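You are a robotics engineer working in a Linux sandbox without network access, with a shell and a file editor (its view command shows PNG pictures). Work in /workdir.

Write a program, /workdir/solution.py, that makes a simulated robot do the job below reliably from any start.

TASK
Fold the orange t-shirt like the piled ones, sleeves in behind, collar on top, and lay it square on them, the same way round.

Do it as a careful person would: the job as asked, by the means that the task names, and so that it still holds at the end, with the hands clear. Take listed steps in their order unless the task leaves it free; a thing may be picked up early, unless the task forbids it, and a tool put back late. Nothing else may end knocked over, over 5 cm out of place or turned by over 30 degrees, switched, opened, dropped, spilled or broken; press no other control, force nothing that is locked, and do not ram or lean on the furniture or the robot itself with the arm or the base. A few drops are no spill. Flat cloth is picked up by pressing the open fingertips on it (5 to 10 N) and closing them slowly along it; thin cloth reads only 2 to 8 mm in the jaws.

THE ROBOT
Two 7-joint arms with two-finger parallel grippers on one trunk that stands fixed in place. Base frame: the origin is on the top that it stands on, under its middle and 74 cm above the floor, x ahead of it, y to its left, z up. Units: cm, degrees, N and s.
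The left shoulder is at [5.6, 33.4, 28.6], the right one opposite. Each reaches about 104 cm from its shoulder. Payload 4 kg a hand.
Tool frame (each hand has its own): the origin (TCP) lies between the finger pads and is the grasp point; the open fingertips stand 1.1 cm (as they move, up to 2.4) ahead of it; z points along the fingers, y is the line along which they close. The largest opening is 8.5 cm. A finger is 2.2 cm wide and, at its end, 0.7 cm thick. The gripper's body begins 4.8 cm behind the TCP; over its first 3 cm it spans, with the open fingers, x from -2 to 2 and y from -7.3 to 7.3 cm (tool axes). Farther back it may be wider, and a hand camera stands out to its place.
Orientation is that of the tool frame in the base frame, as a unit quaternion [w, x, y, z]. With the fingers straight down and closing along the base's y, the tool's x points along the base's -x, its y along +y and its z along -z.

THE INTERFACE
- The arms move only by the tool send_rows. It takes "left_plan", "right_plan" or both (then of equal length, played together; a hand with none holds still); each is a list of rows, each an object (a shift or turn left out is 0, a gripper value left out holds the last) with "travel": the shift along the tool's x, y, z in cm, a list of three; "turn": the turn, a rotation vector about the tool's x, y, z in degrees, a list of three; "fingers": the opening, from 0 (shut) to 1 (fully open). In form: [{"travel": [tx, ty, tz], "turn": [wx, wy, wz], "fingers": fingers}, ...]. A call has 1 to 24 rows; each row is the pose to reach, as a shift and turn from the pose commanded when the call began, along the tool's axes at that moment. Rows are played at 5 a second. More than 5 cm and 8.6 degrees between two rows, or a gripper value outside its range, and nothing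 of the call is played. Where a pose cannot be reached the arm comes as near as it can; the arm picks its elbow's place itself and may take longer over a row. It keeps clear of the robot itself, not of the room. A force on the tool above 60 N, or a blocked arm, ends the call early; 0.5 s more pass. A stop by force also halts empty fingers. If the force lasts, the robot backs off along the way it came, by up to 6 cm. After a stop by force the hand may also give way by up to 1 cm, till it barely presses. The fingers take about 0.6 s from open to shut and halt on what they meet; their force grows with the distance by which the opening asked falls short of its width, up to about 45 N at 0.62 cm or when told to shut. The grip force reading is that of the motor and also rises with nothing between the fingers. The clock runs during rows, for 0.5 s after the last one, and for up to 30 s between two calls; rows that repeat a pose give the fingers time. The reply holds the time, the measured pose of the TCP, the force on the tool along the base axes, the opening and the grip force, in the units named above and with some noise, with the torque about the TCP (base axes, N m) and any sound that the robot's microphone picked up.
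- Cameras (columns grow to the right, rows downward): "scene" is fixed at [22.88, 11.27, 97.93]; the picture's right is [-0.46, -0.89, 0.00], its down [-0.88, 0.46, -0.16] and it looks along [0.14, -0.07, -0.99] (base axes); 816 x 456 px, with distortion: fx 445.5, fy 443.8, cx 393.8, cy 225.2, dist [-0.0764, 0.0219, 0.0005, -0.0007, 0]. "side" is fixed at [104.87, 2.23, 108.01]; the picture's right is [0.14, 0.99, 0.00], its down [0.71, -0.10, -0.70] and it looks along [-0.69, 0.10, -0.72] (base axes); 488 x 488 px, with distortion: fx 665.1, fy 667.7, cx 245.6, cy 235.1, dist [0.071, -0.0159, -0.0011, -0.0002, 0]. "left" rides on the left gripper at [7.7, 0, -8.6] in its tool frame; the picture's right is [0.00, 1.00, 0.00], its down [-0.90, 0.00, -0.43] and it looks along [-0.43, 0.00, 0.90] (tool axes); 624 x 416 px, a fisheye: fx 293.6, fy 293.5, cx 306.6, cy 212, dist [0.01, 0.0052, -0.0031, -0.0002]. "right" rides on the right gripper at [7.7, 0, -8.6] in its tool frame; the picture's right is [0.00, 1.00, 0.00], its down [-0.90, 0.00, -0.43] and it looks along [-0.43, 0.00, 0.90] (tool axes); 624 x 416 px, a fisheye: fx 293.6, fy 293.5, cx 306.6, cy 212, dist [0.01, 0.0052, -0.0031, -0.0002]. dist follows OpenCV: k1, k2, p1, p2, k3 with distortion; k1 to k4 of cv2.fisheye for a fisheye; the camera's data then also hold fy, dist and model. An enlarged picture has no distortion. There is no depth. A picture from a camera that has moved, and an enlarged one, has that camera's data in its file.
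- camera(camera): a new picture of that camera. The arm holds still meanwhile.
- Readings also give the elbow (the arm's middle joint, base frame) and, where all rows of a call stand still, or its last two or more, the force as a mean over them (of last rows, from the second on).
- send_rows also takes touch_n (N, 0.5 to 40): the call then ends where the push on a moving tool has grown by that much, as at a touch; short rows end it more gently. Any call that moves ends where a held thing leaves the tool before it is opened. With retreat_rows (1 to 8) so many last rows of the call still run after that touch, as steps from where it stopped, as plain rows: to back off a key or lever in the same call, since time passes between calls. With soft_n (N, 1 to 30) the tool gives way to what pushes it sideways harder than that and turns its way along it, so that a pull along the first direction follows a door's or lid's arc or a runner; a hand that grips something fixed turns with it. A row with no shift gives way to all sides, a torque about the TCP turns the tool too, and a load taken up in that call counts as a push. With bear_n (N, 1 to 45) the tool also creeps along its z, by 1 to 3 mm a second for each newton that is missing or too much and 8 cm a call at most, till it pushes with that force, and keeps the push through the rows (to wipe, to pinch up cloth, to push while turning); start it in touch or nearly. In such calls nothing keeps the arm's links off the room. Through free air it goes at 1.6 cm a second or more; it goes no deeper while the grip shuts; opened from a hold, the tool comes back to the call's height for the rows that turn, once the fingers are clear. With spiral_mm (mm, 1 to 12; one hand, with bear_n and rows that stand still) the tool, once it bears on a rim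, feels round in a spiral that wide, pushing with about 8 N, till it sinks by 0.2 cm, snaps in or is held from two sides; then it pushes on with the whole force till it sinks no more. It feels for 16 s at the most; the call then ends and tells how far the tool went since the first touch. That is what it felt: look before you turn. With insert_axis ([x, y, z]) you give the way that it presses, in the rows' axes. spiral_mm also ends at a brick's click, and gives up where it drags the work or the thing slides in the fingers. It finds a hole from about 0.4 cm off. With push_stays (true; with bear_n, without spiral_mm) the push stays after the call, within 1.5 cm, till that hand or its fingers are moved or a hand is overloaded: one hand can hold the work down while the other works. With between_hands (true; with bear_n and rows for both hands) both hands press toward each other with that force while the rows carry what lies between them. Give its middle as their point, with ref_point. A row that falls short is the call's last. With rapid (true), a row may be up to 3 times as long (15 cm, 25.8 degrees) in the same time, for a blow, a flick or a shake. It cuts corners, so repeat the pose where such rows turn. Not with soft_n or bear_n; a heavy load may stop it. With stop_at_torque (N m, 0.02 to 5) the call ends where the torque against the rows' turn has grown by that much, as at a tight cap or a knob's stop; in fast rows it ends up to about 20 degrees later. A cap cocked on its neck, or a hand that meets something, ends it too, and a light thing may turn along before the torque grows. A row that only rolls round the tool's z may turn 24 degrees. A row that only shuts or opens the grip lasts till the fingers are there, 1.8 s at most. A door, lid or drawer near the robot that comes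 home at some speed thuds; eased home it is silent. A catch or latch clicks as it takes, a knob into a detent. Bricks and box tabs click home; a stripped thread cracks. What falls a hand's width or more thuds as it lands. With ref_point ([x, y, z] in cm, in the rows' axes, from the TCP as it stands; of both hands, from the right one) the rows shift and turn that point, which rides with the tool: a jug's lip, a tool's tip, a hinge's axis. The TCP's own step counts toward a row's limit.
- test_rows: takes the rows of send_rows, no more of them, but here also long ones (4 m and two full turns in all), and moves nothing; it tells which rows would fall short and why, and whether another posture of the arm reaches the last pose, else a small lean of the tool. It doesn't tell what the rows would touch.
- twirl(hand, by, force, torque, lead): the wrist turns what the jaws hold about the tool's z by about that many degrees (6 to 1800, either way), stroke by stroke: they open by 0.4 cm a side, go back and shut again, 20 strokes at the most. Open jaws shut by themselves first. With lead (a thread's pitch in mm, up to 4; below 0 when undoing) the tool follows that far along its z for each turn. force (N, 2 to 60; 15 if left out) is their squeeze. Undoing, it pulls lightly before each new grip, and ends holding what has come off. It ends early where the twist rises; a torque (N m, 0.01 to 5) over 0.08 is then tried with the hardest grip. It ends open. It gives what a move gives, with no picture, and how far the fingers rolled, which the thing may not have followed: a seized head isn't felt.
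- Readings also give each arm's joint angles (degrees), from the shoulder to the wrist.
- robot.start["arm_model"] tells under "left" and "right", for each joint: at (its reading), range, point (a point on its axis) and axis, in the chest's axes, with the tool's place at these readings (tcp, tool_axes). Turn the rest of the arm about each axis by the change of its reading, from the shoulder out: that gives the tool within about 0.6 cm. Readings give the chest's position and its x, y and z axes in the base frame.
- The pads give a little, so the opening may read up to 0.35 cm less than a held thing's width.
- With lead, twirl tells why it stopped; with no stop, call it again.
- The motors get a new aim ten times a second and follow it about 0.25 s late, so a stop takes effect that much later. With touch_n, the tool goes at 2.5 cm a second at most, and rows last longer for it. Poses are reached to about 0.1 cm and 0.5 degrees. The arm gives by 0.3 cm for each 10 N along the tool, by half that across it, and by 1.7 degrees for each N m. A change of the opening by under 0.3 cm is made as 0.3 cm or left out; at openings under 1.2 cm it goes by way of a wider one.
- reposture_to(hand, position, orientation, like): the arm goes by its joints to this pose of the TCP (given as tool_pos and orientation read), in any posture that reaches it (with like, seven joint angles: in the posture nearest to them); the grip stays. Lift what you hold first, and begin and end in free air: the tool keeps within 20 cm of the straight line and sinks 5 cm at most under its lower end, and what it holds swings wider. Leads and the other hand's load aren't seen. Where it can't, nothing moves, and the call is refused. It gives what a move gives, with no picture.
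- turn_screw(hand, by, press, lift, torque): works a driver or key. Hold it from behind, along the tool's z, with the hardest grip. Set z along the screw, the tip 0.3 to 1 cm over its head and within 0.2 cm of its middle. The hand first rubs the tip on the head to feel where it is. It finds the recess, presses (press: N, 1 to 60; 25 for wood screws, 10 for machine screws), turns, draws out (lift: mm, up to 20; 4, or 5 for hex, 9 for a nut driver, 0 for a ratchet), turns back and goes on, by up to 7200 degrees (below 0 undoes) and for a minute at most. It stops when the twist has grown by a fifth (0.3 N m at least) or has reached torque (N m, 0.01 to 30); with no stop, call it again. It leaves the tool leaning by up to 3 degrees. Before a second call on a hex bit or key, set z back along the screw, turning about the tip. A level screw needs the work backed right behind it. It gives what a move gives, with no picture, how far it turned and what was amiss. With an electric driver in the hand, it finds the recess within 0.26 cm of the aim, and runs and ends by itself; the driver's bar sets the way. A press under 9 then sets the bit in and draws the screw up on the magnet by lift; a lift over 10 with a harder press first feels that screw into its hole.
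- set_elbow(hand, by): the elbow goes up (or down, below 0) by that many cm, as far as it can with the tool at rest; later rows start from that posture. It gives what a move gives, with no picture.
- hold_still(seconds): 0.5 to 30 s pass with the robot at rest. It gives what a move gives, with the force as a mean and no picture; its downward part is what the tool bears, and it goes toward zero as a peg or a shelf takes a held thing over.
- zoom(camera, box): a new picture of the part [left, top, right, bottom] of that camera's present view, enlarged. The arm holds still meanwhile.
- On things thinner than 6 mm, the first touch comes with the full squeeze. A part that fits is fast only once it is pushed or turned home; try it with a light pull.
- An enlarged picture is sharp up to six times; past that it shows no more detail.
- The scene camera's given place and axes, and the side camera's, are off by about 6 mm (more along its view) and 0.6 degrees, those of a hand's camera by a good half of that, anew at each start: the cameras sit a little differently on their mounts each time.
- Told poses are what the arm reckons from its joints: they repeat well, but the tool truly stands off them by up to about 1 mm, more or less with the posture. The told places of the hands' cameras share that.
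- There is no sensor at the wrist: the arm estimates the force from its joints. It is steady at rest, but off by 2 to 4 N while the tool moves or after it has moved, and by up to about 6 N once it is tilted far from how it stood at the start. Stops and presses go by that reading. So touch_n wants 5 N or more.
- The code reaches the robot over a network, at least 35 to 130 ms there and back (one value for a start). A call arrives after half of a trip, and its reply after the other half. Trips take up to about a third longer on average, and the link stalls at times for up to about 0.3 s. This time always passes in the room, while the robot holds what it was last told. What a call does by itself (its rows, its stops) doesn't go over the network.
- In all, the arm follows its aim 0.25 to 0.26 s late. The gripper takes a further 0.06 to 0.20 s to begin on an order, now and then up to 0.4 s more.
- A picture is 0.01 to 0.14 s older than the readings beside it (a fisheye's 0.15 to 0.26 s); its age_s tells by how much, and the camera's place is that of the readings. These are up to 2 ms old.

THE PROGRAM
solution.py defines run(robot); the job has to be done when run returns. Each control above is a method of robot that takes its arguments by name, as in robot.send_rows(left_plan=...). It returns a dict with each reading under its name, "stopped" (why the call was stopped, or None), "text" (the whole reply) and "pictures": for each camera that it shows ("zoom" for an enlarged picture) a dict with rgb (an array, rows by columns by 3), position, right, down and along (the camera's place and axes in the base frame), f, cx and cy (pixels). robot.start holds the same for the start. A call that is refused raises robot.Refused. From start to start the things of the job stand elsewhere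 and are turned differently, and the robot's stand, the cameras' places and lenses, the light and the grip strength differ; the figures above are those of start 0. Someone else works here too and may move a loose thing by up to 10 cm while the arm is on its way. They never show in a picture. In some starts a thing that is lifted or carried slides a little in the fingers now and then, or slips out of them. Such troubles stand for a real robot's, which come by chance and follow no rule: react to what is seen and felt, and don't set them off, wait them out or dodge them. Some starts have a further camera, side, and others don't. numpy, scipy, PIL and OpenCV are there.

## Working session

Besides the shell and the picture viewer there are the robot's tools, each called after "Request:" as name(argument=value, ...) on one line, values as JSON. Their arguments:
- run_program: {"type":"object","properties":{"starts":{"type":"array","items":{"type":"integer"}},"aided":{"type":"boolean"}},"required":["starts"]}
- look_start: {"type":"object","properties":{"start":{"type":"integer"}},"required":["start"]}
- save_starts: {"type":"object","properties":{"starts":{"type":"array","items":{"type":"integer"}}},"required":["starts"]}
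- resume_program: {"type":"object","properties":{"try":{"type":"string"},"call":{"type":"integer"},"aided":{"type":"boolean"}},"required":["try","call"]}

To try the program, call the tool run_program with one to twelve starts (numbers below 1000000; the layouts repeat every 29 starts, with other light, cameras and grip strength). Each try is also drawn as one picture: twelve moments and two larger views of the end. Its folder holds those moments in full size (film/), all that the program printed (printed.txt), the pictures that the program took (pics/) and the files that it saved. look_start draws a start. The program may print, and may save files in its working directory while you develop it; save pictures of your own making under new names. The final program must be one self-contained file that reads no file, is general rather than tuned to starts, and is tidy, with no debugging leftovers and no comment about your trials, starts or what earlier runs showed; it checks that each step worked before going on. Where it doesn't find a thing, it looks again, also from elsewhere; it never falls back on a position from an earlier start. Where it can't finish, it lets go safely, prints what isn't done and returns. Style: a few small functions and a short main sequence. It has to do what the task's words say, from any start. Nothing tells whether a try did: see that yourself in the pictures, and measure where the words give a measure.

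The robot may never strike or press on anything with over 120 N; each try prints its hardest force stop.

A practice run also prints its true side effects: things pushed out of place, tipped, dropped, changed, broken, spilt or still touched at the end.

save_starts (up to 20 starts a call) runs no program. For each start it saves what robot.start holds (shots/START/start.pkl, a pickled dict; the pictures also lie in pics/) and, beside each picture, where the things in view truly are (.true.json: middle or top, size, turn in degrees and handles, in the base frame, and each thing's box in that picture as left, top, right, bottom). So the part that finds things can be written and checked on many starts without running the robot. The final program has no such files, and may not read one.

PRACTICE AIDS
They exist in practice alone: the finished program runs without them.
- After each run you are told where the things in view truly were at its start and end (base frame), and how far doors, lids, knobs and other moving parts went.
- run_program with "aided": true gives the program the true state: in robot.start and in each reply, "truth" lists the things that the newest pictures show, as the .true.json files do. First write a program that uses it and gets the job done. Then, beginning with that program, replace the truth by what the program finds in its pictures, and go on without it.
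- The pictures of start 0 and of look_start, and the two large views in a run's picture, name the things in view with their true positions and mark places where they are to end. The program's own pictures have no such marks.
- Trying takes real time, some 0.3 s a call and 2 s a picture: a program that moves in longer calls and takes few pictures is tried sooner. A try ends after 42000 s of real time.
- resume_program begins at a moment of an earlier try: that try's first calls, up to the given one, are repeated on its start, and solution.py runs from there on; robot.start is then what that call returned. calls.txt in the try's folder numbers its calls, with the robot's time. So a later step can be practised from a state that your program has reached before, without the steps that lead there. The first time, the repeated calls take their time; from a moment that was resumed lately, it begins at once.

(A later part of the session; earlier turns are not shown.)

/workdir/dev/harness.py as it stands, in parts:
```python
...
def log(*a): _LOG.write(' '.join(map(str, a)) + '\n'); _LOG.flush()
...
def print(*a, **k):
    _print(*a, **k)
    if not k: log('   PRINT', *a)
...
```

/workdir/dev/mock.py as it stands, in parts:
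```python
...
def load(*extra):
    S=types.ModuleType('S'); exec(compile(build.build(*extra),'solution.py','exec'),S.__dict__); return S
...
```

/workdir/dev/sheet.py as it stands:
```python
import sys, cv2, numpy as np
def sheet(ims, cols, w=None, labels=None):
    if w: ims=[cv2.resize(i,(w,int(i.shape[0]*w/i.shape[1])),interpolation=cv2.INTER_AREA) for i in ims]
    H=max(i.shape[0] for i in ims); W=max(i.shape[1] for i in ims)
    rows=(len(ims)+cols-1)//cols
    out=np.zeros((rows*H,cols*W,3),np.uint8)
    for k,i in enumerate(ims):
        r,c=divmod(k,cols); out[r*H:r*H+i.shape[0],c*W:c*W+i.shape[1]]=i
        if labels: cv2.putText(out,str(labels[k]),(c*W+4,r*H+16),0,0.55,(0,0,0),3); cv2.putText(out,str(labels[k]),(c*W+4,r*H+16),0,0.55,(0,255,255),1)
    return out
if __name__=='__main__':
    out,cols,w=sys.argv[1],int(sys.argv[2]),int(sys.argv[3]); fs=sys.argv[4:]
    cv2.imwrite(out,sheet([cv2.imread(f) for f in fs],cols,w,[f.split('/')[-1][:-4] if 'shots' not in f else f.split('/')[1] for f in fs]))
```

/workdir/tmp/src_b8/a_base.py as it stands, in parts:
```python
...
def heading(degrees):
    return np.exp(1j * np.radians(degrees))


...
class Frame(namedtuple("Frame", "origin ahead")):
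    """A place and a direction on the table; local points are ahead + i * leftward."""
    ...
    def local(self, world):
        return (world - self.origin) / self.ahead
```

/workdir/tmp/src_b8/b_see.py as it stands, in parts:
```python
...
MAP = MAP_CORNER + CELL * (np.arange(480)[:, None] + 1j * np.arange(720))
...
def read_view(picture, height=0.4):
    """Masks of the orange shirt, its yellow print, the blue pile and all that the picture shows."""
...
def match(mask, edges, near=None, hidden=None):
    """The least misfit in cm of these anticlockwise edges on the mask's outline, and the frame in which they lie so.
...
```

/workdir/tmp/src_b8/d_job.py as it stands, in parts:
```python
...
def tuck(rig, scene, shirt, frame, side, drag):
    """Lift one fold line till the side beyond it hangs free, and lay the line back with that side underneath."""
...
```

View /workdir/tmp/a.png

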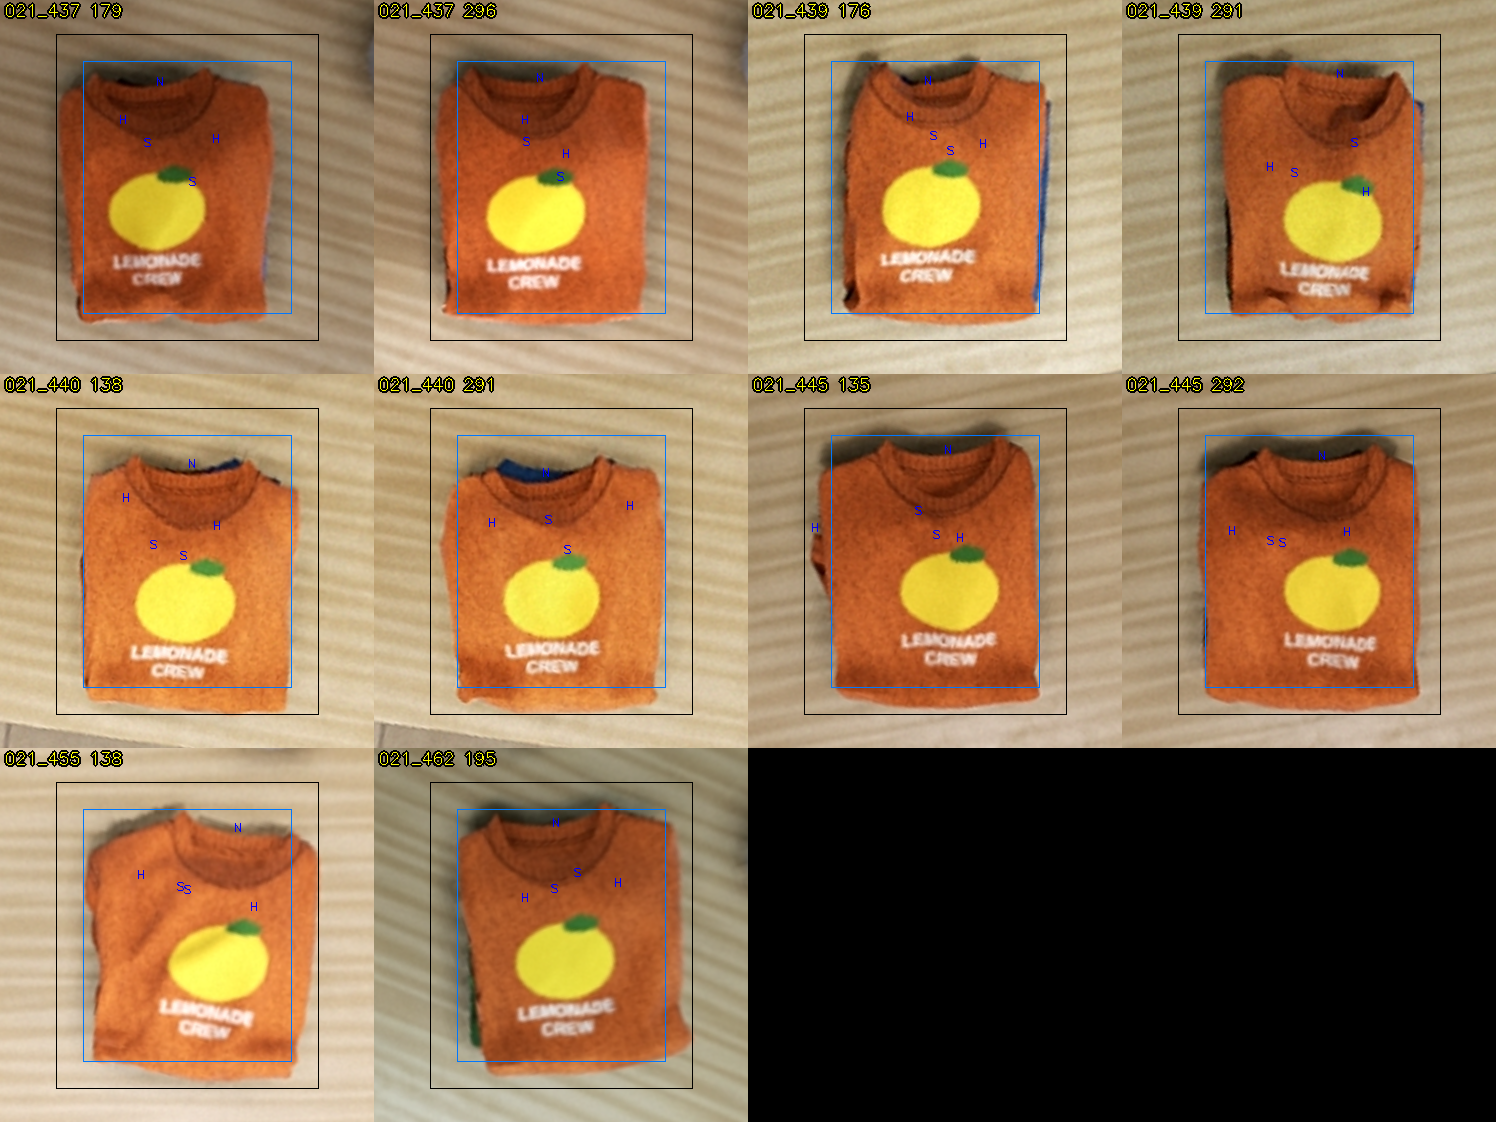

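```bash
cd /workdir && grep -h "   ALL" runs/021_start437/log.txt | cut -c1-1500; cat shots/2/pics/000_scene.true.json | head -c 2500; echo; grep -h "   pile " runs/021_*/log.txt
```

```text
   ALL [{'name': 'orange t-shirt', 'centre': [27.6, 11.6, 5.9], 'corners': [[14.7, 17.8, 4.7], [18.9, -0.1, 4.1], [39.0, 6.3, 7.1], [35.0, 22.0, 7.0]], 'top_z': 8.2, 'own_corners': [[20.7, 5.0, 4.6], [20.4, 13.6, 5.2], [22.2, 7.7, 5.9], [24.7, 12.5, 6.3]], 'lies_open': 0.29, 'neck': [16.6, 7.4, 4.3]}, {'name': 'folded blue t-shirt', 'centre': [25.3, 12.2, 3.1], 'size': [18.9, 22.9, 2.1], 'yaw': 104.0, 'tilt': 0, 'foot_top_z': [2.1, 4.2]}, {'name': 'folded green t-shirt', 'centre': [25.1, 12.4, 1.0], 'size': [18.9, 22.9, 2.1], 'yaw': 101.0, 'tilt': 0, 'foot_top_z': [-0.2, 2.2]}]
   ALL [{'name': 'orange t-shirt', 'centre': [27.4, 11.7, 5.8], 'corners': [[14.5, 18.0, 5.9], [18.5, 0.3, 3.9], [38.6, 5.2, 7.1], [34.5, 23.1, 5.2]], 'top_z': 8.2, 'own_corners': [[20.1, 7.4, 5.0], [22.2, 11.8, 5.4], [22.0, 8.1, 6.3], [24.3, 11.9, 5.4]], 'lies_open': 0.29, 'neck': [16.1, 7.8, 4.3]}, {'name': 'folded blue t-shirt', 'centre': [25.3, 12.2, 3.1], 'size': [18.9, 22.9, 2.1], 'yaw': 104.0, 'tilt': 0, 'foot_top_z': [2.1, 4.2]}, {'name': 'folded green t-shirt', 'centre': [25.1, 12.4, 1.0], 'size': [18.9, 22.9, 2.1], 'yaw': 101.0, 'tilt': 0, 'foot_top_z': [-0.2, 2.2]}]
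{"time_s": 0.0, "things": [{"name": "orange t-shirt", "centre": [31.6, -11.7, 2.6], "corners": [[20.3, -4.4, 0.7], [30.1, -23.1, 0.8], [43.2, -13.4, 0.5], [37.2, -3.3, 2.3]], "top_z": 7.3, "own_corners": [[29.8, -11.4, 0.1], [34.1, -16.5, 0.1], [36.8, -19.7, 0.5], [23.9, -5.6, 0.1]], "lies_open": 0.24, "neck": [33.6, -23.1, 0.1], "box": [343, 236, 492, 365]}, {"name": "folded blue t-shirt", "centre": [25.3, 12.2, 3.1], "size": [18.9, 22.9, 2.1], "yaw": 104.0, "tilt": 0, "foot_top_z": [2.1, 4.2], "box": [258, 116, 407, 255]}, {"name": "folded green t-shirt", "centre": [25.1, 12.4, 1.0], "size": [18.9, 22.9, 2.1], "yaw": 101.0, "tilt": 0, "foot_top_z": [-0.2, 2.2], "box": [265, 118, 407, 214]}]}
   pile True (25.8,11.7) -165.4 21.8 x 17.7
   pile True (25.9,11.6) -167.0 21.6 x 17.8
   pile True (25.9,11.6) -166.3 21.7 x 17.7
   pile True (29.8,9.0) 167.7 22.0 x 18.1
   pile True (30.3,10.3) 164.4 21.9 x 18.3
   pile True (30.3,10.3) 165.4 21.9 x 18.3
   pile True (35.1,26.7) -171.4 21.8 x 17.9
   pile False (35.1,26.7) -171.4 21.8 x 17.9
   pile True (35.1,26.6) -172.3 21.7 x 18.0
   pile True (45.3,40.7) 122.4 21.9 x 18.2
   pile True (45.3,40.8) 122.4 22.0 x 18.1
   pile True (45.3,40.7) 122.2 22.0 x 18.2
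   pile True (31.1,23.0) 176.9 21.8 x 17.9
   pile True (31.2,23.6) 174.6 21.8 x 17.8
   pile True (31.5,23.8) 175.3 21.8 x 17.9
   pile True (22.9,12.6) -158.3 21.6 x 17.9
   pile True (22.4,13.3) -154.3 21.8 x 17.6
```

```bash
cd /workdir && cat > tmp/f2.py <<'EOF'
"""True place of every piled shirt in the true pile's frame."""
import sys,glob,os,re,ast,numpy as np
H=lambda d:np.exp(1j*np.radians(d)); R=[]
for d in sorted(glob.glob('/workdir/runs/0[12][0-9]_start*')):
    if not os.path.exists(d+'/log.txt') or os.path.basename(d)<sys.argv[1]: continue
    est=None
    for l in open(d+'/log.txt'):
        m=re.match(r'   pile True \((\S+),(\S+)\) (\S+)',l)
        if m: est=complex(float(m[1]),float(m[2])),float(m[3])
        m=re.match(r'   box \S+ \S+ (\S+) x (\S+)',l)
        if m: box=m[1],m[2]
        if l.startswith('   ALL ['):
            T={t['name'].split()[-2]:t for t in ast.literal_eval(l[7:])}
            if 'blue' not in T or 'orange' not in T: print(os.path.basename(d),'hidden'); continue
            o=complex(*T['blue']['centre'][:2]); a=H(T['blue']['yaw']+90); a*=np.sign((H(est[1])/a).real); f=lambda p:(complex(*p[:2])-o)/a
            c=np.array([f(p) for p in T['orange']['corners']]); n=f(T['orange']['neck']); e=(est[0]-o)/a
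            top=c[c.real>0]; bot=c[c.real<0]
            if len(top)!=2: print(os.path.basename(d),'odd'); continue
            row=[e.real,e.imag,np.degrees(np.angle(H(est[1])/a)),top.real.mean(),bot.real.mean(),top.imag.max(),top.imag.min(),bot.imag.max(),bot.imag.min(),n.real,n.imag,n.imag-top.imag.mean(),T['orange']['top_z']]; R.append(row)
            print('%-13s est %4.1f %4.1f %4.1f | top %4.1f bottom %5.1f | top L %4.1f R %5.1f bottom L %4.1f R %5.1f | neck %4.1f %4.1f rel %4.1f z %.1f'%(os.path.basename(d),*row),'pile %4.0f'%np.degrees(np.angle(a)),'strip',*box)
R=np.array(R); print(np.round(R.mean(0),1)); print(np.round(R.std(0),1))
EOF
python3 tmp/f2.py 016
```

```text
016_start17   est -0.4 -0.7 -0.5 | top  9.1 bottom -10.9 | top L  8.8 R  -8.9 bottom L  8.5 R  -8.9 | neck 10.0  0.1 rel  0.1 z 8.0 pile  131 strip 43.6 20.2
016_start24   est  0.5 -0.3 -0.6 | top 10.5 bottom -11.1 | top L  8.6 R  -8.6 bottom L  8.2 R  -8.2 | neck 10.7  0.4 rel  0.4 z 8.5 pile  109 strip 42.1 18.1
016_start25   est -0.4  0.4  2.0 | top  9.3 bottom -12.4 | top L  9.3 R  -7.4 bottom L  8.1 R  -8.2 | neck 10.3  0.7 rel -0.3 z 9.3 pile  178 strip 41.8 18.4
016_start26   est -0.1  0.4  2.1 | top  9.2 bottom -11.1 | top L  9.4 R -10.3 bottom L  7.9 R  -8.3 | neck 10.1 -1.5 rel -1.1 z 8.2 pile  152 strip 43.4 18.8
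016_start9    est -0.1  0.1  1.6 | top  8.3 bottom -11.4 | top L  8.7 R  -8.7 bottom L  8.9 R  -8.3 | neck  8.4  0.2 rel  0.2 z 8.4 pile   22 strip 43.1 19.0
017_start13   est -0.0  0.6  0.6 | top  8.3 bottom -11.3 | top L  9.7 R  -9.6 bottom L  8.7 R  -9.4 | neck  8.6 -1.7 rel -1.8 z 8.8 pile  149 strip 42.5 19.3
017_start19   est -0.0  0.4  0.3 | top  7.8 bottom -11.7 | top L  8.2 R -11.4 bottom L  8.3 R  -8.6 | neck  8.9 -2.4 rel -0.8 z 8.4 pile  140 strip 42.1 20.0
017_start23   est -0.1  0.3 -0.4 | top  7.9 bottom -11.5 | top L 10.3 R  -9.0 bottom L 10.4 R  -8.3 | neck  9.2  0.7 rel -0.0 z 9.0 pile  151 strip 43.3 19.9
018_start1    est -0.2  0.8  0.6 | top  9.6 bottom -11.2 | top L  8.1 R -10.3 bottom L  8.3 R  -8.6 | neck 10.1 -2.1 rel -1.0 z 8.5 pile  155 strip 42.7 18.6
018_start28   est -0.2 -0.2 -0.1 | top  9.2 bottom -10.8 | top L  8.2 R -10.2 bottom L  8.7 R  -8.5 | neck 12.7 -2.0 rel -1.0 z 9.6 pile  118 strip 42.1 18.7
019_start414  est  0.2 -0.1 -0.1 | top  9.8 bottom -10.3 | top L  8.6 R  -8.7 bottom L  8.0 R  -8.3 | neck 10.3  0.6 rel  0.7 z 9.0 pile  124 strip 41.9 19.6
019_start417  est -0.1 -0.3 -0.1 | top  9.3 bottom -11.4 | top L  9.4 R  -9.1 bottom L  8.0 R  -8.9 | neck  9.9  0.1 rel -0.1 z 8.1 pile  109 strip 43.3 19.2
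019_start420  est -0.5 -0.5 -0.2 | top  9.5 bottom -11.6 | top L  8.4 R -10.3 bottom L  8.6 R  -8.9 | neck  9.9 -0.4 rel  0.6 z 8.3 pile  148 strip 42.9 19.6
019_start421  est -0.3  0.2  0.4 | top  8.7 bottom -11.6 | top L  8.6 R  -9.8 bottom L  8.3 R  -8.8 | neck  8.8 -1.8 rel -1.2 z 8.4 pile  149 strip 43.0 18.5
019_start428  est  0.1 -0.1  1.0 | top  9.5 bottom -11.0 | top L  8.5 R  -8.8 bottom L  8.3 R  -8.7 | neck  9.7 -0.1 rel  0.1 z 8.8 pile -147 strip 43.6 18.5
021_start437  est -0.4  0.7 -1.0 | top  9.1 bottom -11.8 | top L 10.4 R  -8.0 bottom L  9.0 R  -7.2 | neck  9.6  2.6 rel  1.4 z 8.2 pile -166 strip 43.2 19.6
021_start437  est -0.4  0.7 -0.3 | top  9.3 bottom -11.4 | top L  9.9 R  -8.2 bottom L 10.0 R  -8.4 | neck 10.0  2.0 rel  1.2 z 8.2 pile -166 strip 43.4 19.7
021_start439  est -0.4  0.2 -0.6 | top 10.3 bottom -11.1 | top L  7.6 R  -7.9 bottom L  9.1 R  -7.5 | neck  9.8  2.7 rel  2.9 z 9.0 pile  165 strip 42.4 19.0
021_start439  est -0.4  0.2  0.4 | top 10.0 bottom -11.2 | top L  9.8 R  -5.8 bottom L  8.3 R  -7.5 | neck 10.6 -0.7 rel -2.6 z 9.5 pile  165 strip 42.6 17.9
021_start440  est -0.9 -0.2  0.6 | top  8.0 bottom -12.4 | top L  8.8 R -10.0 bottom L  9.0 R  -8.7 | neck  8.9 -0.3 rel  0.3 z 7.8 pile -172 strip 42.8 19.6
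021_start440  est -0.9 -0.1 -0.3 | top  8.0 bottom -11.9 | top L  9.9 R  -8.4 bottom L  9.3 R  -8.5 | neck  8.1  1.5 rel  0.7 z 8.2 pile -172 strip 42.2 19.2
021_start445  est -0.5 -0.0  0.4 | top  9.5 bottom -11.3 | top L 10.5 R  -8.1 bottom L  8.5 R  -9.3 | neck 10.2 -1.1 rel -2.2 z 8.3 pile  122 strip 42.4 20.8
021_start445  est -0.6  0.0  0.2 | top  8.4 bottom -11.7 | top L  9.7 R  -9.9 bottom L  8.8 R  -9.7 | neck  9.6 -1.0 rel -0.9 z 8.5 pile  122 strip 43.1 19.9
021_start455  est -0.2  0.1  0.6 | top  8.7 bottom -11.8 | top L 10.5 R -10.0 bottom L  9.1 R  -8.7 | neck 10.4 -3.1 rel -3.3 z 8.5 pile  174 strip 43.0 19.7
021_start455  est -0.5 -0.2  1.3 | top  9.2 bottom -11.3 | top L 10.0 R  -8.0 bottom L  8.0 R  -8.2 | neck 10.8  2.0 rel  1.0 z 9.6 pile  174 strip 43.1 18.3
021_start462  est -0.3 -0.1  1.7 | top  9.1 bottom -11.8 | top L  9.4 R -10.7 bottom L  8.0 R  -9.6 | neck 10.1  0.5 rel  1.2 z 7.7 pile -156 strip 43.5 19.2
[ -0.3   0.1   0.4   9.1 -11.4   9.2  -9.1   8.6  -8.5   9.8  -0.2  -0.2
   8.6]
[0.3 0.4 0.8 0.7 0.4 0.8 1.2 0.6 0.6 0.9 1.5 1.4 0.5]
```

```bash
cd /workdir && cat > tmp/f3.py <<'EOF'
"""Edges of the shirt about its true middle line, before and after each tuck."""
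import sys,glob,os,re,ast,pickle; sys.path.insert(0,'/workdir/dev')
import mock,cam,numpy as np,cv2
from multiprocessing import Pool
S=mock.load()
def job(run):
    L=open(f'/workdir/runs/{run}/log.txt').read().split('\n'); F=[f for f in sorted(glob.glob(f'/workdir/runs/{run}/pics/*.png')) if not os.path.basename(f).startswith('000') and re.search('left|right',os.path.basename(f))]; k=0; out=[]; last=None
    for l in L:
        m=re.match(r'\d+ t\S+ w\d+ (\S+) (left|right)( TRUTH own (\S+) neck (\S+) open \S+ top (\S+)|$)',l)
        if m: last=(F[k] if k<len(F) else None),m; k+=1
        m=re.match(r'   match n11 (\S+) at \((\S+),(\S+)\) (\S+)',l)
        if m and last and last[0] and last[1][4]:
            f=S.Frame(complex(float(m[2]),float(m[3])),S.heading(float(m[4]))); v=S.read_view(cam.load(last[0]),.6); q=f.local(S.MAP[v.shirt]); n=f.local(complex(*ast.literal_eval(last[1][5])[:2]))
            e=[(q.imag[abs(q.real-x)<.5].max(),q.imag[abs(q.real-x)<.5].min()) if (abs(q.real-x)<.5).any() else (0,0) for x in (-5,-13,-22,-31,-38)]; p=f.local(S.MAP[v.printed]).mean() if v.printed.any() else 0j
            out.append(dict(kind='look',f=last[0],frame=(f.origin,f.ahead),neck=n,edges=np.array(e),printed=p,misfit=float(m[1])))
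        m=re.match(r'\d+ t\S+ w\d+ tuck/pinch/press_and_close',l)
        if m and 'TOUCH' not in l and out:
            H=[(h,[float(a) for a in p.split(',')]) for h,p,w in re.findall(r'\| ([lr]) \[([^]]*)\] F\S+ w(\S+)',l) if float(w)<1.3]
            if H: out.append(dict(kind='pinch',at=[(h,S.Frame(*[o for o in out if o['kind']=='look'][-1]['frame']).local(complex(*p[:2])),p) for h,p in H]))
        if l.startswith('   ALL ['):
            T={t['name'].split()[-2]:t for t in ast.literal_eval(l[7:])}
            if 'blue' in T and 'orange' in T:
                o=complex(*T['blue']['centre'][:2]); a=S.heading(T['blue']['yaw']+90); n=complex(*T['orange']['neck'][:2]); a*=np.sign(((n-o)/a).real); c=np.array([(complex(*p[:2])-o)/a for p in T['orange']['corners']]); n=(n-o)/a
                out.append(dict(kind='piled',neck=n,rel=n.imag-c[c.real>0].imag.mean()))
    return out
if __name__=='__main__':
    runs=[os.path.basename(d) for d in sorted(glob.glob('/workdir/runs/0[12][0-9]_start*')) if os.path.exists(d+'/log.txt') and os.path.basename(d)>=sys.argv[1]]
    with Pool(2) as p: R=p.map(job,runs)
    pickle.dump(dict(zip(runs,R)),open('/workdir/tmp/tucks.pkl','wb'))
    for run,r in zip(runs,R):
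        print(run)
        for o in r:
            if o['kind']=='look': print('  ',os.path.basename(o['f'])[:3],'%.2f neck %4.1f %4.1f print %4.1f  L'%(o['misfit'],o['neck'].real,o['neck'].imag,o['printed'].imag),*['%4.1f'%a for a in o['edges'][:,0]],' R',*['%4.1f'%-a for a in o['edges'][:,1]])
            elif o['kind']=='pinch': print('      pinch',*['%s %.1f %.1f'%(h,z.real,z.imag) for h,z,_ in o['at']])
            else: print('      PILED neck %.1f rel %.1f'%(o['neck'].imag,o['rel']))
EOF
python3 tmp/f3.py 019
```

```text
019_start408
   011 1.96 neck -37.2  4.6 print  0.0  L  0.0  0.0 -5.4  4.8  4.9  R -0.0 -0.0 12.7 14.9 15.3
   052 1.28 neck -22.7  7.3 print  0.0  L 16.0 16.2 15.7 15.5 15.6  R -6.7 16.3 16.1 15.2 14.9
   073 0.96 neck  0.3  0.4 print  0.8  L 19.0 20.9 16.6 16.2 15.9  R 18.1 17.8 15.8 16.0 16.2
   075 0.88 neck  0.3 -0.5 print  0.3  L 18.4 20.3 16.2 16.0 15.8  R 18.5 18.0 16.1 16.2 16.4
      pinch l -39.9 8.8 r -3.3 8.1
   094 0.82 neck  0.2  0.3 print  0.3  L  9.0  9.0  9.5  9.5  9.7  R 17.7 18.9 15.4 15.7 15.7
      pinch l -40.0 -9.0 r -2.8 -8.2
   111 0.80 neck  0.0 -0.8 print -0.1  L  8.8  9.0  9.4  9.8 10.1  R  9.6  9.3  9.2  9.4  9.5
   139 1.58 neck -36.0 -3.5 print -6.4  L  0.0  0.0  0.0  9.4  9.7  R -0.0 -0.0 -0.0  9.0  9.3
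   141 2.02 neck -32.3 -2.5 print -1.2  L  0.0  0.0  0.0  1.6  2.8  R -0.0 -0.0 -0.0 15.4 15.5
   177 1.71 neck -40.3 -15.6 print -2.6  L  0.0  0.0 20.6 26.0 26.3  R -0.0 -0.0  3.2 14.9 15.7
   211 1.65 neck -41.5 -8.4 print  2.7  L 17.4 18.6 17.5 13.5 16.2  R -14.9 -6.6  7.1 19.8 12.8
   247 1.50 neck -17.1 16.9 print  0.0  L 10.6 16.7 18.1 15.2 12.9  R -0.3  3.2  9.5 14.3 15.7
019_start414
   012 1.97 neck -37.5  3.9 print  0.0  L  0.0  0.0 -6.0  4.0  4.4  R -0.0 -0.0 12.8 15.2 15.6
   057 2.00 neck -40.6  1.3 print  0.0  L  0.0  0.0  0.0 16.2 15.0  R -0.0 -0.0 -0.0  0.4  0.9
   095 1.33 neck -4.6  8.8 print  0.0  L 14.6 19.7 14.4 14.2 14.7  R -1.4  2.6  7.7 13.0 16.6
   132 1.55 neck -16.2 -12.0 print -1.2  L  4.4  7.0 10.9 14.0 16.6  R  4.3 11.0 14.9 15.3 14.9
   150 0.68 neck -2.0  3.1 print  2.3  L 15.4 19.5 15.3 15.3 14.7  R 16.0 19.4 14.3 15.4 14.4
   152 0.70 neck -2.2  2.2 print  1.9  L 15.4 19.1 15.0 15.2 14.8  R 15.5 20.3 14.5 15.5 14.4
      pinch l -4.1 8.2 r -38.9 9.1
   169 0.50 neck -1.2  1.4 print  1.0  L  8.2  6.6  7.3  9.1 10.2  R 16.8 21.2 14.3 15.0 15.5
      pinch l -4.0 -8.2 r -39.6 -8.8
   186 0.45 neck -1.0 -0.1 print  0.3  L  6.8  6.1  8.0  9.0 10.3  R 10.1  9.4  9.0  9.2  9.4
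      PILED neck 0.6 rel 0.7
   227 1.41 neck -1.6  0.6 print  0.1  L  8.5 10.3 10.8  8.6  9.7  R 13.2 17.2 12.8 14.3 15.4
   262 1.48 neck -15.3 -12.5 print  0.0  L  7.0  8.3 11.0 15.0 18.4  R  4.6 11.8 14.8 14.8 14.5
   298 1.34 neck -22.4 -14.8 print  0.0  L -1.9 14.7 18.4 16.4 14.5  R  9.5 12.7 14.5 14.7 14.2
   309 1.31 neck -22.5 -14.7 print  0.0  L -1.9 14.3 17.8 16.0 14.6  R  9.6 12.6 14.5 14.7 14.0
019_start417
   011 1.96 neck -37.0  4.6 print  0.0  L  0.0  0.0 -5.5  4.9  5.2  R -0.0 -0.0 12.4 14.6 15.0
   052 1.28 neck -26.5 -3.6 print  0.0  L -5.4 17.4 16.6 15.8 14.9  R  9.8 12.4 13.9 15.3 16.3
   071 0.95 neck -0.3 -0.5 print -0.0  L 17.8 19.9 16.4 16.3 16.2  R 19.7 21.1 16.0 15.9 15.8
   074 0.88 neck -0.1 -0.4 print -0.1  L 17.8 19.9 16.4 16.3 16.2  R 19.9 20.8 16.0 15.9 15.8
      pinch l -3.6 8.2 r -40.1 9.3
   094 0.75 neck -0.3  1.1 print  0.6  L  9.4  9.4  9.2  9.2  9.2  R 19.2 21.9 15.4 15.6 15.4
      pinch l -3.0 -8.3 r -40.1 -9.1
   111 0.68 neck -0.7  0.3 print  0.5  L  9.4  9.5  9.5  9.4  9.2  R  8.7  8.7  8.9  9.6 10.1
      PILED neck 0.1 rel -0.1
   155 1.36 neck -1.2  2.0 print  0.5  L  9.6 12.4 10.2  7.5  9.5  R 12.1 15.5 13.4 15.4 16.2
   190 1.35 neck -4.7 -10.3 print -1.2  L -2.6  1.5  6.3 11.9 15.7  R 17.2 19.1 14.9 14.9 14.8
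   226 1.36 neck -3.9 -6.3 print  1.4  L -1.9  2.2  6.4 10.6 14.5  R 17.3 22.8 14.5 14.7 15.2
   253 1.74 neck -32.7 -17.5 print  0.0  L  0.0  0.0  0.0 14.6 16.0  R -0.0 -0.0 -0.0 25.3 24.4
   288 1.52 neck -8.5  6.5 print  0.0  L 13.7 15.8 15.6 14.8 14.5  R -5.7  0.3  6.0 10.4 15.9
019_start420
   011 1.97 neck -36.6  4.2 print  0.0  L  0.0  0.0 -5.7  4.5  4.5  R -0.0 -0.0 13.1 15.1 15.6
   052 1.29 neck -28.1 -5.3 print  0.0  L -7.0 16.4 16.1 16.0 15.6  R 11.8 13.8 14.7 15.5 15.8
   074 0.84 neck -0.4 -1.8 print -0.9  L 16.4 18.1 15.4 15.5 15.7  R 14.3 18.2 16.3 16.3 14.9
   076 0.79 neck -0.3 -0.9 print -0.3  L 17.1 18.7 15.8 15.7 15.9  R 13.9 17.9 15.9 16.0 14.8
      pinch l -4.2 8.1 r -40.0 9.2
   094 0.72 neck -0.2  1.1 print  0.4  L  9.8  9.2  9.3  9.4  9.6  R 12.9 17.2 15.6 16.2 15.5
      pinch l -3.4 -8.3 r -40.0 -9.3
   112 0.68 neck -0.0  0.1 print -0.3  L  9.4  9.1  9.3  9.6  9.8  R  9.9  9.4  9.6  9.9  9.8
      PILED neck -0.4 rel 0.6
   149 1.82 neck -31.0  8.4 print -3.6  L  0.0  0.0  8.6  9.5  9.6  R -0.0 -0.0 14.3 16.0 15.0
   184 1.55 neck -8.7 13.5 print  3.0  L 12.4 16.5 16.3 15.5 14.4  R -6.7 -2.0  4.4  9.9 14.9
   219 1.45 neck -15.2 -9.9 print  0.0  L  8.2  9.7 11.9 13.8 15.1  R  2.9  9.3 13.3 14.3 14.3
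   256 2.04 neck -40.7  7.3 print  5.2  L  0.0  0.0  0.0 15.9 15.7  R -0.0 -0.0 -0.0  0.5 -0.8
   289 1.69 neck -26.2 14.4 print  0.0  L  0.0  0.0 10.9 21.0 26.1  R -0.0 -0.0 12.1 15.2 16.6
019_start421
   011 1.97 neck -35.6 -14.7 print  0.0  L  0.0  0.0  0.0  6.1  7.9  R -0.0 -0.0 -0.0 15.7 14.9
   051 1.29 neck -27.8 -3.2 print  0.0  L -4.2 17.4 16.9 16.1 15.4  R  9.8 12.3 13.5 15.4 16.2
   073 0.80 neck  0.0 -1.0 print -0.0  L 17.6 19.9 16.1 15.9 15.5  R 18.6 20.1 15.9 16.0 15.8
   076 0.75 neck -0.0 -1.1 print -0.1  L 17.9 20.1 16.0 15.8 15.4  R 18.5 20.3 16.0 16.1 15.9
      pinch l -4.0 8.3 r -40.4 8.9
   094 0.75 neck -0.1 -0.0 print  0.4  L 10.7 10.3  9.7  9.6  9.7  R 18.5 20.3 15.8 15.9 15.9
      pinch l -3.1 -8.4 r -40.0 -9.1
   112 0.64 neck -0.5 -1.0 print -0.2  L 10.3  9.9  9.5  9.3  9.2  R  8.2  8.3  8.6  8.8  8.9
      PILED neck -1.8 rel -1.2
   151 1.84 neck -32.7 -12.5 print -1.8  L  0.0  0.0  8.2  9.2  8.5  R -0.0 -0.0 13.6 14.3 15.6
   185 1.63 neck -40.0 17.9 print  0.0  L  0.0  0.0 -3.3 14.7 24.2  R -0.0 -0.0 18.3 15.6 14.3
   220 1.67 neck -14.8 -13.4 print  0.0  L -2.1  1.1  5.4 10.1 15.0  R 11.4 12.5 15.9 15.9 14.4
   238 1.27 neck -13.5 -1.4 print -1.9  L 13.8 16.7 13.5 14.9 15.7  R -1.8 18.1 16.0 15.7 15.0
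   256 0.56 neck -0.9 -1.0 print -0.9  L 15.8 19.6 15.7 15.7 15.8  R 18.2 19.8 16.2 15.9 15.8
   258 0.52 neck -0.8 -0.6 print -0.5  L 16.5 20.0 16.0 16.1 16.2  R 17.4 19.4 15.8 15.5 15.4
      pinch l -4.5 8.3 r -39.8 9.3
   275 0.61 neck -0.7 -1.0 print -0.8  L  9.3  9.1  9.3  9.9 10.2  R 18.6 20.9 15.9 15.5 15.5
      pinch l -3.1 -8.2 r -39.8 -8.8
   291 0.60 neck -0.4 -1.6 print -0.9  L  9.2  9.1  9.3  9.6  9.9  R  8.1  8.5  8.8  9.2  9.3
019_start428
   011 1.96 neck -37.4  4.3 print  0.0  L  0.0  0.0 -6.2  4.2  4.6  R -0.0 -0.0 12.9 15.0 15.5
   042 1.61 neck -25.1  6.4 print  0.0  L 11.8 13.1 14.6 15.0 14.8  R -7.4 -0.3  6.2 11.7 14.1
   085 1.97 neck -31.4 -10.6 print  0.0  L  0.0  0.0  0.0  2.6  4.6  R -0.0 -0.0 -0.0 15.3 15.5
   122 1.58 neck -19.1 -12.0 print  0.0  L -0.7  3.5  7.4 12.5 14.9  R  8.1 13.2 13.7 14.8 13.0
   157 1.52 neck -15.5 10.2 print  0.0  L -0.7  9.0 14.8 15.7 15.4  R  8.2  6.6 10.4 18.4 18.9
   178 0.53 neck -0.3  0.2 print  0.4  L 15.9 17.1 15.4 14.5 15.5  R 17.1 20.8 15.3 15.3 15.4
   195 0.73 neck -0.0  0.3 print  0.6  L 17.3 17.5 16.0 15.7 15.9  R 18.6 19.7 15.9 15.7 15.6
   197 0.67 neck -0.0  0.3 print  0.6  L 17.3 17.5 16.0 15.7 15.8  R 18.6 19.7 15.9 15.7 15.6
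      pinch l -40.1 9.0 r -3.0 8.2
   214 0.76 neck  0.4  0.2 print  0.4  L  8.2  8.3  8.3  8.8  9.2  R 18.6 20.5 15.5 15.2 15.0
      pinch l -40.0 -9.1 r -2.9 -8.2
   231 0.82 neck  0.3  0.3 print  0.8  L  8.9  9.0  9.1  9.5  9.4  R  8.0  8.0  8.9  9.0  9.0
      PILED neck -0.1 rel 0.1
   272 1.44 neck -42.1 -5.2 print -4.1  L  7.7  8.6  8.1 13.5  8.7  R  8.7  9.8 13.1 14.9 14.9
021_start437
   011 1.97 neck -37.4  4.3 print  0.0  L  0.0  0.0 -5.5  4.5  4.9  R -0.0 -0.0 12.8 15.0 15.1
   058 1.49 neck -15.8 13.8 print  0.0  L  2.7 11.5 16.3 15.5 14.7  R  7.8  8.0 10.8 13.4 16.4
   078 0.76 neck -0.5 -0.1 print  1.3  L 17.3 23.3 15.2 14.6 14.0  R 12.0 21.5 14.9 14.7 14.0
   098 0.71 neck -0.5 -0.4 print  0.5  L 18.2 20.1 15.3 14.6 14.3  R 17.8 19.2 15.4 15.1 14.4
   118 0.67 neck -0.4  0.1 print  0.5  L 18.3 18.9 15.7 15.2 14.8  R 19.0 20.0 15.5 15.3 15.4
   120 0.60 neck -0.3  0.7 print  1.0  L 18.8 19.3 16.0 15.3 14.8  R 18.8 19.7 15.3 15.1 15.4
      pinch l -39.6 9.1 r -3.0 8.2
   137 0.73 neck -0.4  1.7 print  0.9  L  9.2  8.6  8.2  8.4  9.4  R 18.1 19.6 14.7 14.9 15.2
      pinch l -39.9 -9.0 r -3.2 -8.2
   155 0.77 neck -0.2  0.6 print  0.9  L  8.7  9.2  9.1  9.5 10.2  R  9.7  8.7  8.6  9.2  9.5
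      PILED neck 2.6 rel 1.4
   200 1.37 neck -40.1  3.0 print  3.3  L  8.6 10.8 12.7 16.7 13.3  R 10.2 10.6 12.5 15.6  9.7
   217 1.11 neck -6.0 -2.0 print -1.8  L 14.3 16.2 14.0 15.1 15.2  R 19.4 20.1 15.5 15.1 14.8
   234 0.79 neck -0.5  0.7 print  0.4  L 18.3 19.8 16.0 15.9 15.1  R 20.1 20.0 16.0 16.1 16.1
   236 0.71 neck -0.4  0.3 print  0.2  L 18.5 19.5 16.0 16.1 15.3  R 20.3 20.1 16.0 16.0 15.9
      pinch l -39.9 9.1 r -3.5 8.2
   253 0.72 neck  0.1  2.1 print  0.9  L  9.2  9.0  8.9  9.0  9.0  R 19.1 19.6 15.0 15.2 15.3
      pinch l -40.0 -9.0 r -3.1 -8.1
   271 0.78 neck  0.1  0.9 print  1.0  L  8.9  9.2  9.6  9.9 10.1  R  9.6  9.3  9.3  9.4  9.5
      PILED neck 2.0 rel 1.2
021_start439
   011 1.97 neck -37.4  4.0 print  0.0  L  0.0  0.0 -6.1  4.2  4.4  R -0.0 -0.0 12.9 15.2 15.4
   054 1.34 neck -16.6 -4.4 print  0.0  L  0.0 22.1 15.8 15.9 15.6  R -0.0 24.4 15.4 15.6 15.6
   075 0.62 neck -1.3  0.7 print  0.0  L 14.8 17.7 15.7 16.1 16.3  R 13.3 18.3 15.9 15.6 15.2
   097 0.84 neck -2.4  3.8 print  2.1  L 13.0 22.3 17.5 14.8 15.0  R 15.8 16.9 14.2 14.5 15.2
   115 0.56 neck -1.6  3.5 print  1.9  L 13.5 17.4 16.1 14.6 15.2  R 17.1 19.2 14.8 15.1 15.5
   118 0.60 neck -1.6  3.5 print  1.9  L 13.5 17.4 16.1 14.6 15.2  R 17.1 19.2 14.8 15.1 15.5
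      pinch l -38.6 8.8 r -4.7 8.2
   135 0.72 neck -0.7  1.3 print -0.2  L  6.0  5.8  6.0  8.5  9.5  R 18.2 20.5 14.5 14.2 14.5
      pinch l -39.3 -8.8 r -3.1 -8.2
   152 0.53 neck -0.4  1.3 print  0.5  L  6.5  6.7  7.8  9.0  9.9  R  9.0  8.6  8.9  9.0  9.1
      PILED neck 2.7 rel 2.9
   194 1.40 neck -1.5  1.6 print  1.6  L 11.9 18.1 16.4 15.1 15.9  R  9.4  8.6  7.6  7.6  7.6
   212 1.14 neck -3.1 -2.8 print -0.4  L 13.0 19.7 15.6 15.5 13.3  R 13.1 16.7 15.5 14.6 14.4
   229 0.55 neck -1.4 -2.1 print -0.2  L 15.3 19.6 14.9 15.7 14.9  R 16.1 19.7 16.4 15.4 14.9
   231 0.59 neck -1.2 -1.8 print  0.1  L 15.3 19.8 14.9 15.6 14.6  R 15.9 19.5 16.2 15.5 15.1
      pinch l -40.0 8.8 r -4.7 8.2
   248 0.69 neck -0.8 -2.7 print -0.8  L  6.7  7.5  8.3  9.0  9.3  R 15.7 20.2 15.6 14.7 14.0
      pinch l -39.6 -8.6 r -3.4 -8.2
   266 0.69 neck -0.5 -0.9 print -0.0  L  7.9  8.2  8.8  9.0  9.3  R  6.7  7.2  7.5  8.4  8.9
      PILED neck -0.7 rel -2.6
021_start440
   011 1.97 neck -37.9  4.0 print  0.0  L  0.0  0.0 -6.0  4.5  4.7  R -0.0 -0.0 12.5 14.5 15.1
   053 1.18 neck -8.2 -1.6 print  0.2  L -1.5 19.7 16.3 15.9 15.0  R 16.2 21.5 15.5 15.9 15.7
   075 0.45 neck -1.1  0.0 print -0.1  L 16.2 18.9 15.7 15.7 16.0  R 17.1 19.1 16.1 15.8 15.3
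   077 0.44 neck -1.1  0.0 print -0.1  L 16.2 18.9 15.7 15.7 16.0  R 17.3 18.8 16.1 15.8 15.3
      pinch l -39.5 9.0 r -4.7 8.1
   095 0.54 neck -0.8  1.0 print  0.3  L  8.9  8.6  8.7  8.9  9.2  R 17.4 18.6 15.1 14.8 14.6
      pinch l -39.8 -9.0 r -3.7 -8.2
   113 0.61 neck -0.6  1.4 print  1.0  L  9.6  9.4  9.4  9.4  9.4  R  8.6  8.6  8.8  9.6  9.8
      PILED neck -0.3 rel 0.3
   161 1.41 neck -0.4 -0.1 print  0.0  L 11.9 15.1 15.0 15.1 15.2  R 10.3 12.9  9.0  8.9  8.5
   196 1.69 neck -36.2 -12.5 print -2.3  L  0.0  0.0 20.4 26.0 31.9  R -0.0 -0.0 12.8 15.2 15.7
   214 1.50 neck -3.5 -5.9 print -3.9  L  8.1 18.4 12.7 14.5 13.9  R 14.6 24.3 23.6 13.7 13.2
   231 0.40 neck -1.6 -0.8 print -0.5  L 14.4 18.3 14.7 15.2 15.6  R 19.4 22.8 15.7 15.4 14.8
   233 0.38 neck -1.6 -0.8 print -0.5  L 14.4 18.3 14.7 15.2 15.6  R 19.4 22.8 15.7 15.4 14.8
      pinch l -39.4 9.0 r -5.0 8.2
   250 0.50 neck -0.8  0.4 print  0.2  L  9.1  8.9  8.8  9.0  9.2  R 18.8 22.3 15.3 14.6 14.2
      pinch l -39.5 -8.7 r -3.4 -8.1
   267 0.40 neck -1.2  0.5 print  0.0  L  9.0  9.1  9.1  9.2  9.4  R  9.1  9.3  9.6  9.6  9.7
      PILED neck 1.5 rel 0.7
021_start445
   011 1.97 neck -37.1  3.3 print  0.0  L  0.0  0.0 -5.4  4.3  4.2  R -0.0 -0.0 12.8 15.4 15.6
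   052 1.34 neck -20.7  3.4 print  0.0  L 11.7 13.1 13.9 14.9 14.9  R -3.6 18.8 17.7 15.8 14.1
   072 0.76 neck -1.4 -0.5 print -0.0  L 13.1 19.9 15.9 15.5 15.5  R 18.1 22.1 16.1 16.3 14.4
   075 0.73 neck -1.5 -0.2 print  0.1  L 12.2 20.1 16.0 15.4 15.2  R 18.8 21.7 16.1 16.5 14.5
      pinch l -5.8 8.1 r -39.5 8.8
   093 0.86 neck -0.7 -0.1 print  0.0  L  9.7  9.4  9.6 10.2 11.7  R 19.7 21.8 15.9 16.4 14.8
      pinch l -3.6 -8.1 r -39.8 -8.6
   111 0.62 neck -0.3 -0.7 print -0.7  L  9.2  9.1  9.3  9.3 10.7  R  8.0  8.3  8.9  9.4 10.4
      PILED neck -1.1 rel -2.2
   158 1.42 neck -41.8 -0.9 print -0.8  L  9.6  9.7  9.8 13.9 10.0  R 11.4 11.8 11.7 15.6 12.8
   196 1.40 neck -1.9  0.6 print  0.0  L  9.3 10.6 12.6 14.3 15.7  R 17.6 16.5 11.8 11.3  9.7
   213 1.04 neck -6.1 -3.5 print -1.9  L -0.4 19.1 15.3 15.9 15.6  R 11.5 13.1 14.1 15.4 15.9
   233 0.83 neck  0.2 -0.7 print -1.4  L 15.7 19.6 15.8 16.0 15.7  R 16.2 20.9 15.5 16.0 15.3
   235 0.81 neck  0.2 -0.7 print -1.4  L 15.9 19.6 15.8 16.0 15.7  R 16.2 20.9 15.5 16.0 15.3
      pinch l -4.0 8.3 r -40.0 9.2
   252 0.85 neck  0.5  0.6 print  0.0  L 11.3 11.0 10.7 10.4 10.2  R 17.0 20.8 15.1 15.6 15.9
      pinch l -3.4 -8.2 r -40.1 -8.7
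   268 0.71 neck  0.1 -0.2 print -0.9  L 10.9 10.5 10.0  9.7  9.6  R  8.9  9.1  9.5 10.1 10.0
      PILED neck -1.0 rel -0.9
021_start455
   011 1.97 neck -36.7  4.6 print  0.0  L  0.0  0.0 -5.4  4.9  5.1  R -0.0 -0.0 12.9 14.9 15.2
   053 1.34 neck -21.7  5.6 print  0.0  L 14.3 15.4 15.4 15.2 14.6  R -6.8 16.9 16.9 16.1 15.2
   074 0.93 neck -0.3 -1.4 print  0.4  L 18.7 19.0 16.5 16.4 16.3  R 18.8 19.6 15.8 15.8 15.9
   076 0.90 neck -0.1 -1.4 print  0.3  L 18.8 18.9 16.5 16.4 16.2  R 18.9 19.7 16.0 15.9 16.0
      pinch l -40.0 9.4 r -3.6 8.2
   095 0.70 neck -0.1 -0.3 print  0.6  L 10.0  9.8  9.7  9.8  9.8  R 18.5 19.7 15.4 15.5 15.6
      pinch l -40.2 -8.8 r -3.0 -8.2
   112 0.70 neck -0.5 -1.3 print  0.4  L  9.9  9.8 10.0  9.9  9.7  R  8.9  8.4  8.7  9.5 10.2
      PILED neck -3.1 rel -3.3
   166 1.36 neck -40.5  7.7 print  6.9  L 10.0 12.0 14.1 15.0 14.6  R  7.3  7.9  8.4 14.3 11.8
   200 1.72 neck -39.0 12.7 print  0.4  L  0.0  0.0 -3.2 15.3 16.3  R -0.0 -0.0 19.6 25.1 31.7
   219 1.24 neck -41.1 -2.0 print  0.0  L 10.8 11.6 12.2 15.3 13.0  R 15.4 13.1 13.0 14.3 14.8
   256 1.47 neck -14.3 -10.2 print  0.0  L  8.7 10.1 12.0 13.9 14.5  R  1.8  9.5 14.2 14.7 14.3
   274 0.69 neck -0.5 -1.0 print -1.9  L 15.6 18.6 14.6 14.6 15.6  R 18.1 20.1 15.1 14.9 14.4
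   276 0.63 neck -0.5 -1.0 print -1.9  L 15.4 18.6 14.6 14.6 15.6  R 18.1 20.1 15.1 14.9 14.4
      pinch l -39.8 9.1 r -4.9 8.3
   293 0.72 neck -0.4 -0.4 print -1.5  L  8.6  8.1  7.7  8.7  9.2  R 18.6 21.6 15.3 14.8 14.6
      pinch l -39.6 -8.9 r -3.0 -8.2
   310 0.74 neck -0.7 -0.6 print -0.6  L  8.9  8.6  8.2  8.7  8.9  R  9.1  8.6  8.1  8.8  9.3
      PILED neck 2.0 rel 1.0
021_start462
   011 1.96 neck -37.6  4.1 print  0.0  L  0.0  0.0 -5.8  4.3  4.7  R -0.0 -0.0 13.1 14.9 15.5
   053 1.75 neck -33.1 -19.8 print  0.0  L  0.0  0.0  0.0 21.0 23.7  R -0.0 -0.0 -0.0 17.8 19.0
   073 1.47 neck -9.4  5.2 print  0.0  L  7.3 11.3 14.4 14.4 14.1  R -5.2 16.1 12.4 14.6 15.9
   111 1.52 neck -15.5 11.0 print  0.0  L  3.9 10.2 14.5 15.4 14.7  R  9.9  8.5 10.4 12.8 14.7
   134 0.72 neck  0.3  1.5 print  1.6  L 19.2 21.1 16.0 15.5 14.4  R 19.0 20.1 15.2 15.5 16.3
   136 0.67 neck  0.4  1.2 print  1.4  L 19.3 20.8 15.9 15.7 14.7  R 19.1 20.4 15.2 15.4 16.0
      pinch l -39.5 9.1 r -2.8 8.2
   153 0.73 neck  0.4  1.9 print  1.9  L  9.5  9.4  9.1  9.0  9.4  R 17.9 20.1 14.5 14.9 15.5
      pinch l -40.1 -8.9 r -3.5 -8.2
   171 0.84 neck  0.5  3.1 print  2.8  L 10.7 10.4 10.1  9.4  9.8  R  8.3  8.2  8.5  9.1  9.3
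      PILED neck 0.5 rel 1.2
   213 1.41 neck -41.6 -2.3 print -2.9  L  8.5  9.6  9.2 14.1 10.5  R  9.7 12.0 14.7 14.3 12.6
   230 1.42 neck -13.1  0.3 print  2.6  L -6.9 16.6 16.4 15.6 13.2  R 14.1 15.0 13.7 14.6 14.9
   247 1.54 neck -34.4 15.7 print  3.4  L  0.0 15.6 17.2 17.8 14.2  R -0.0 19.4 17.3 16.0 15.3
   265 1.63 neck -12.2  4.3 print 13.7  L 14.9 14.8 14.9 14.5 14.4  R -0.9 -1.1  8.3 15.5  9.1
   300 1.78 neck -30.1 -5.2 print  0.0  L  0.0  0.0  0.0 16.2 23.0  R -0.0 -0.0 -0.0 15.4 26.7
```

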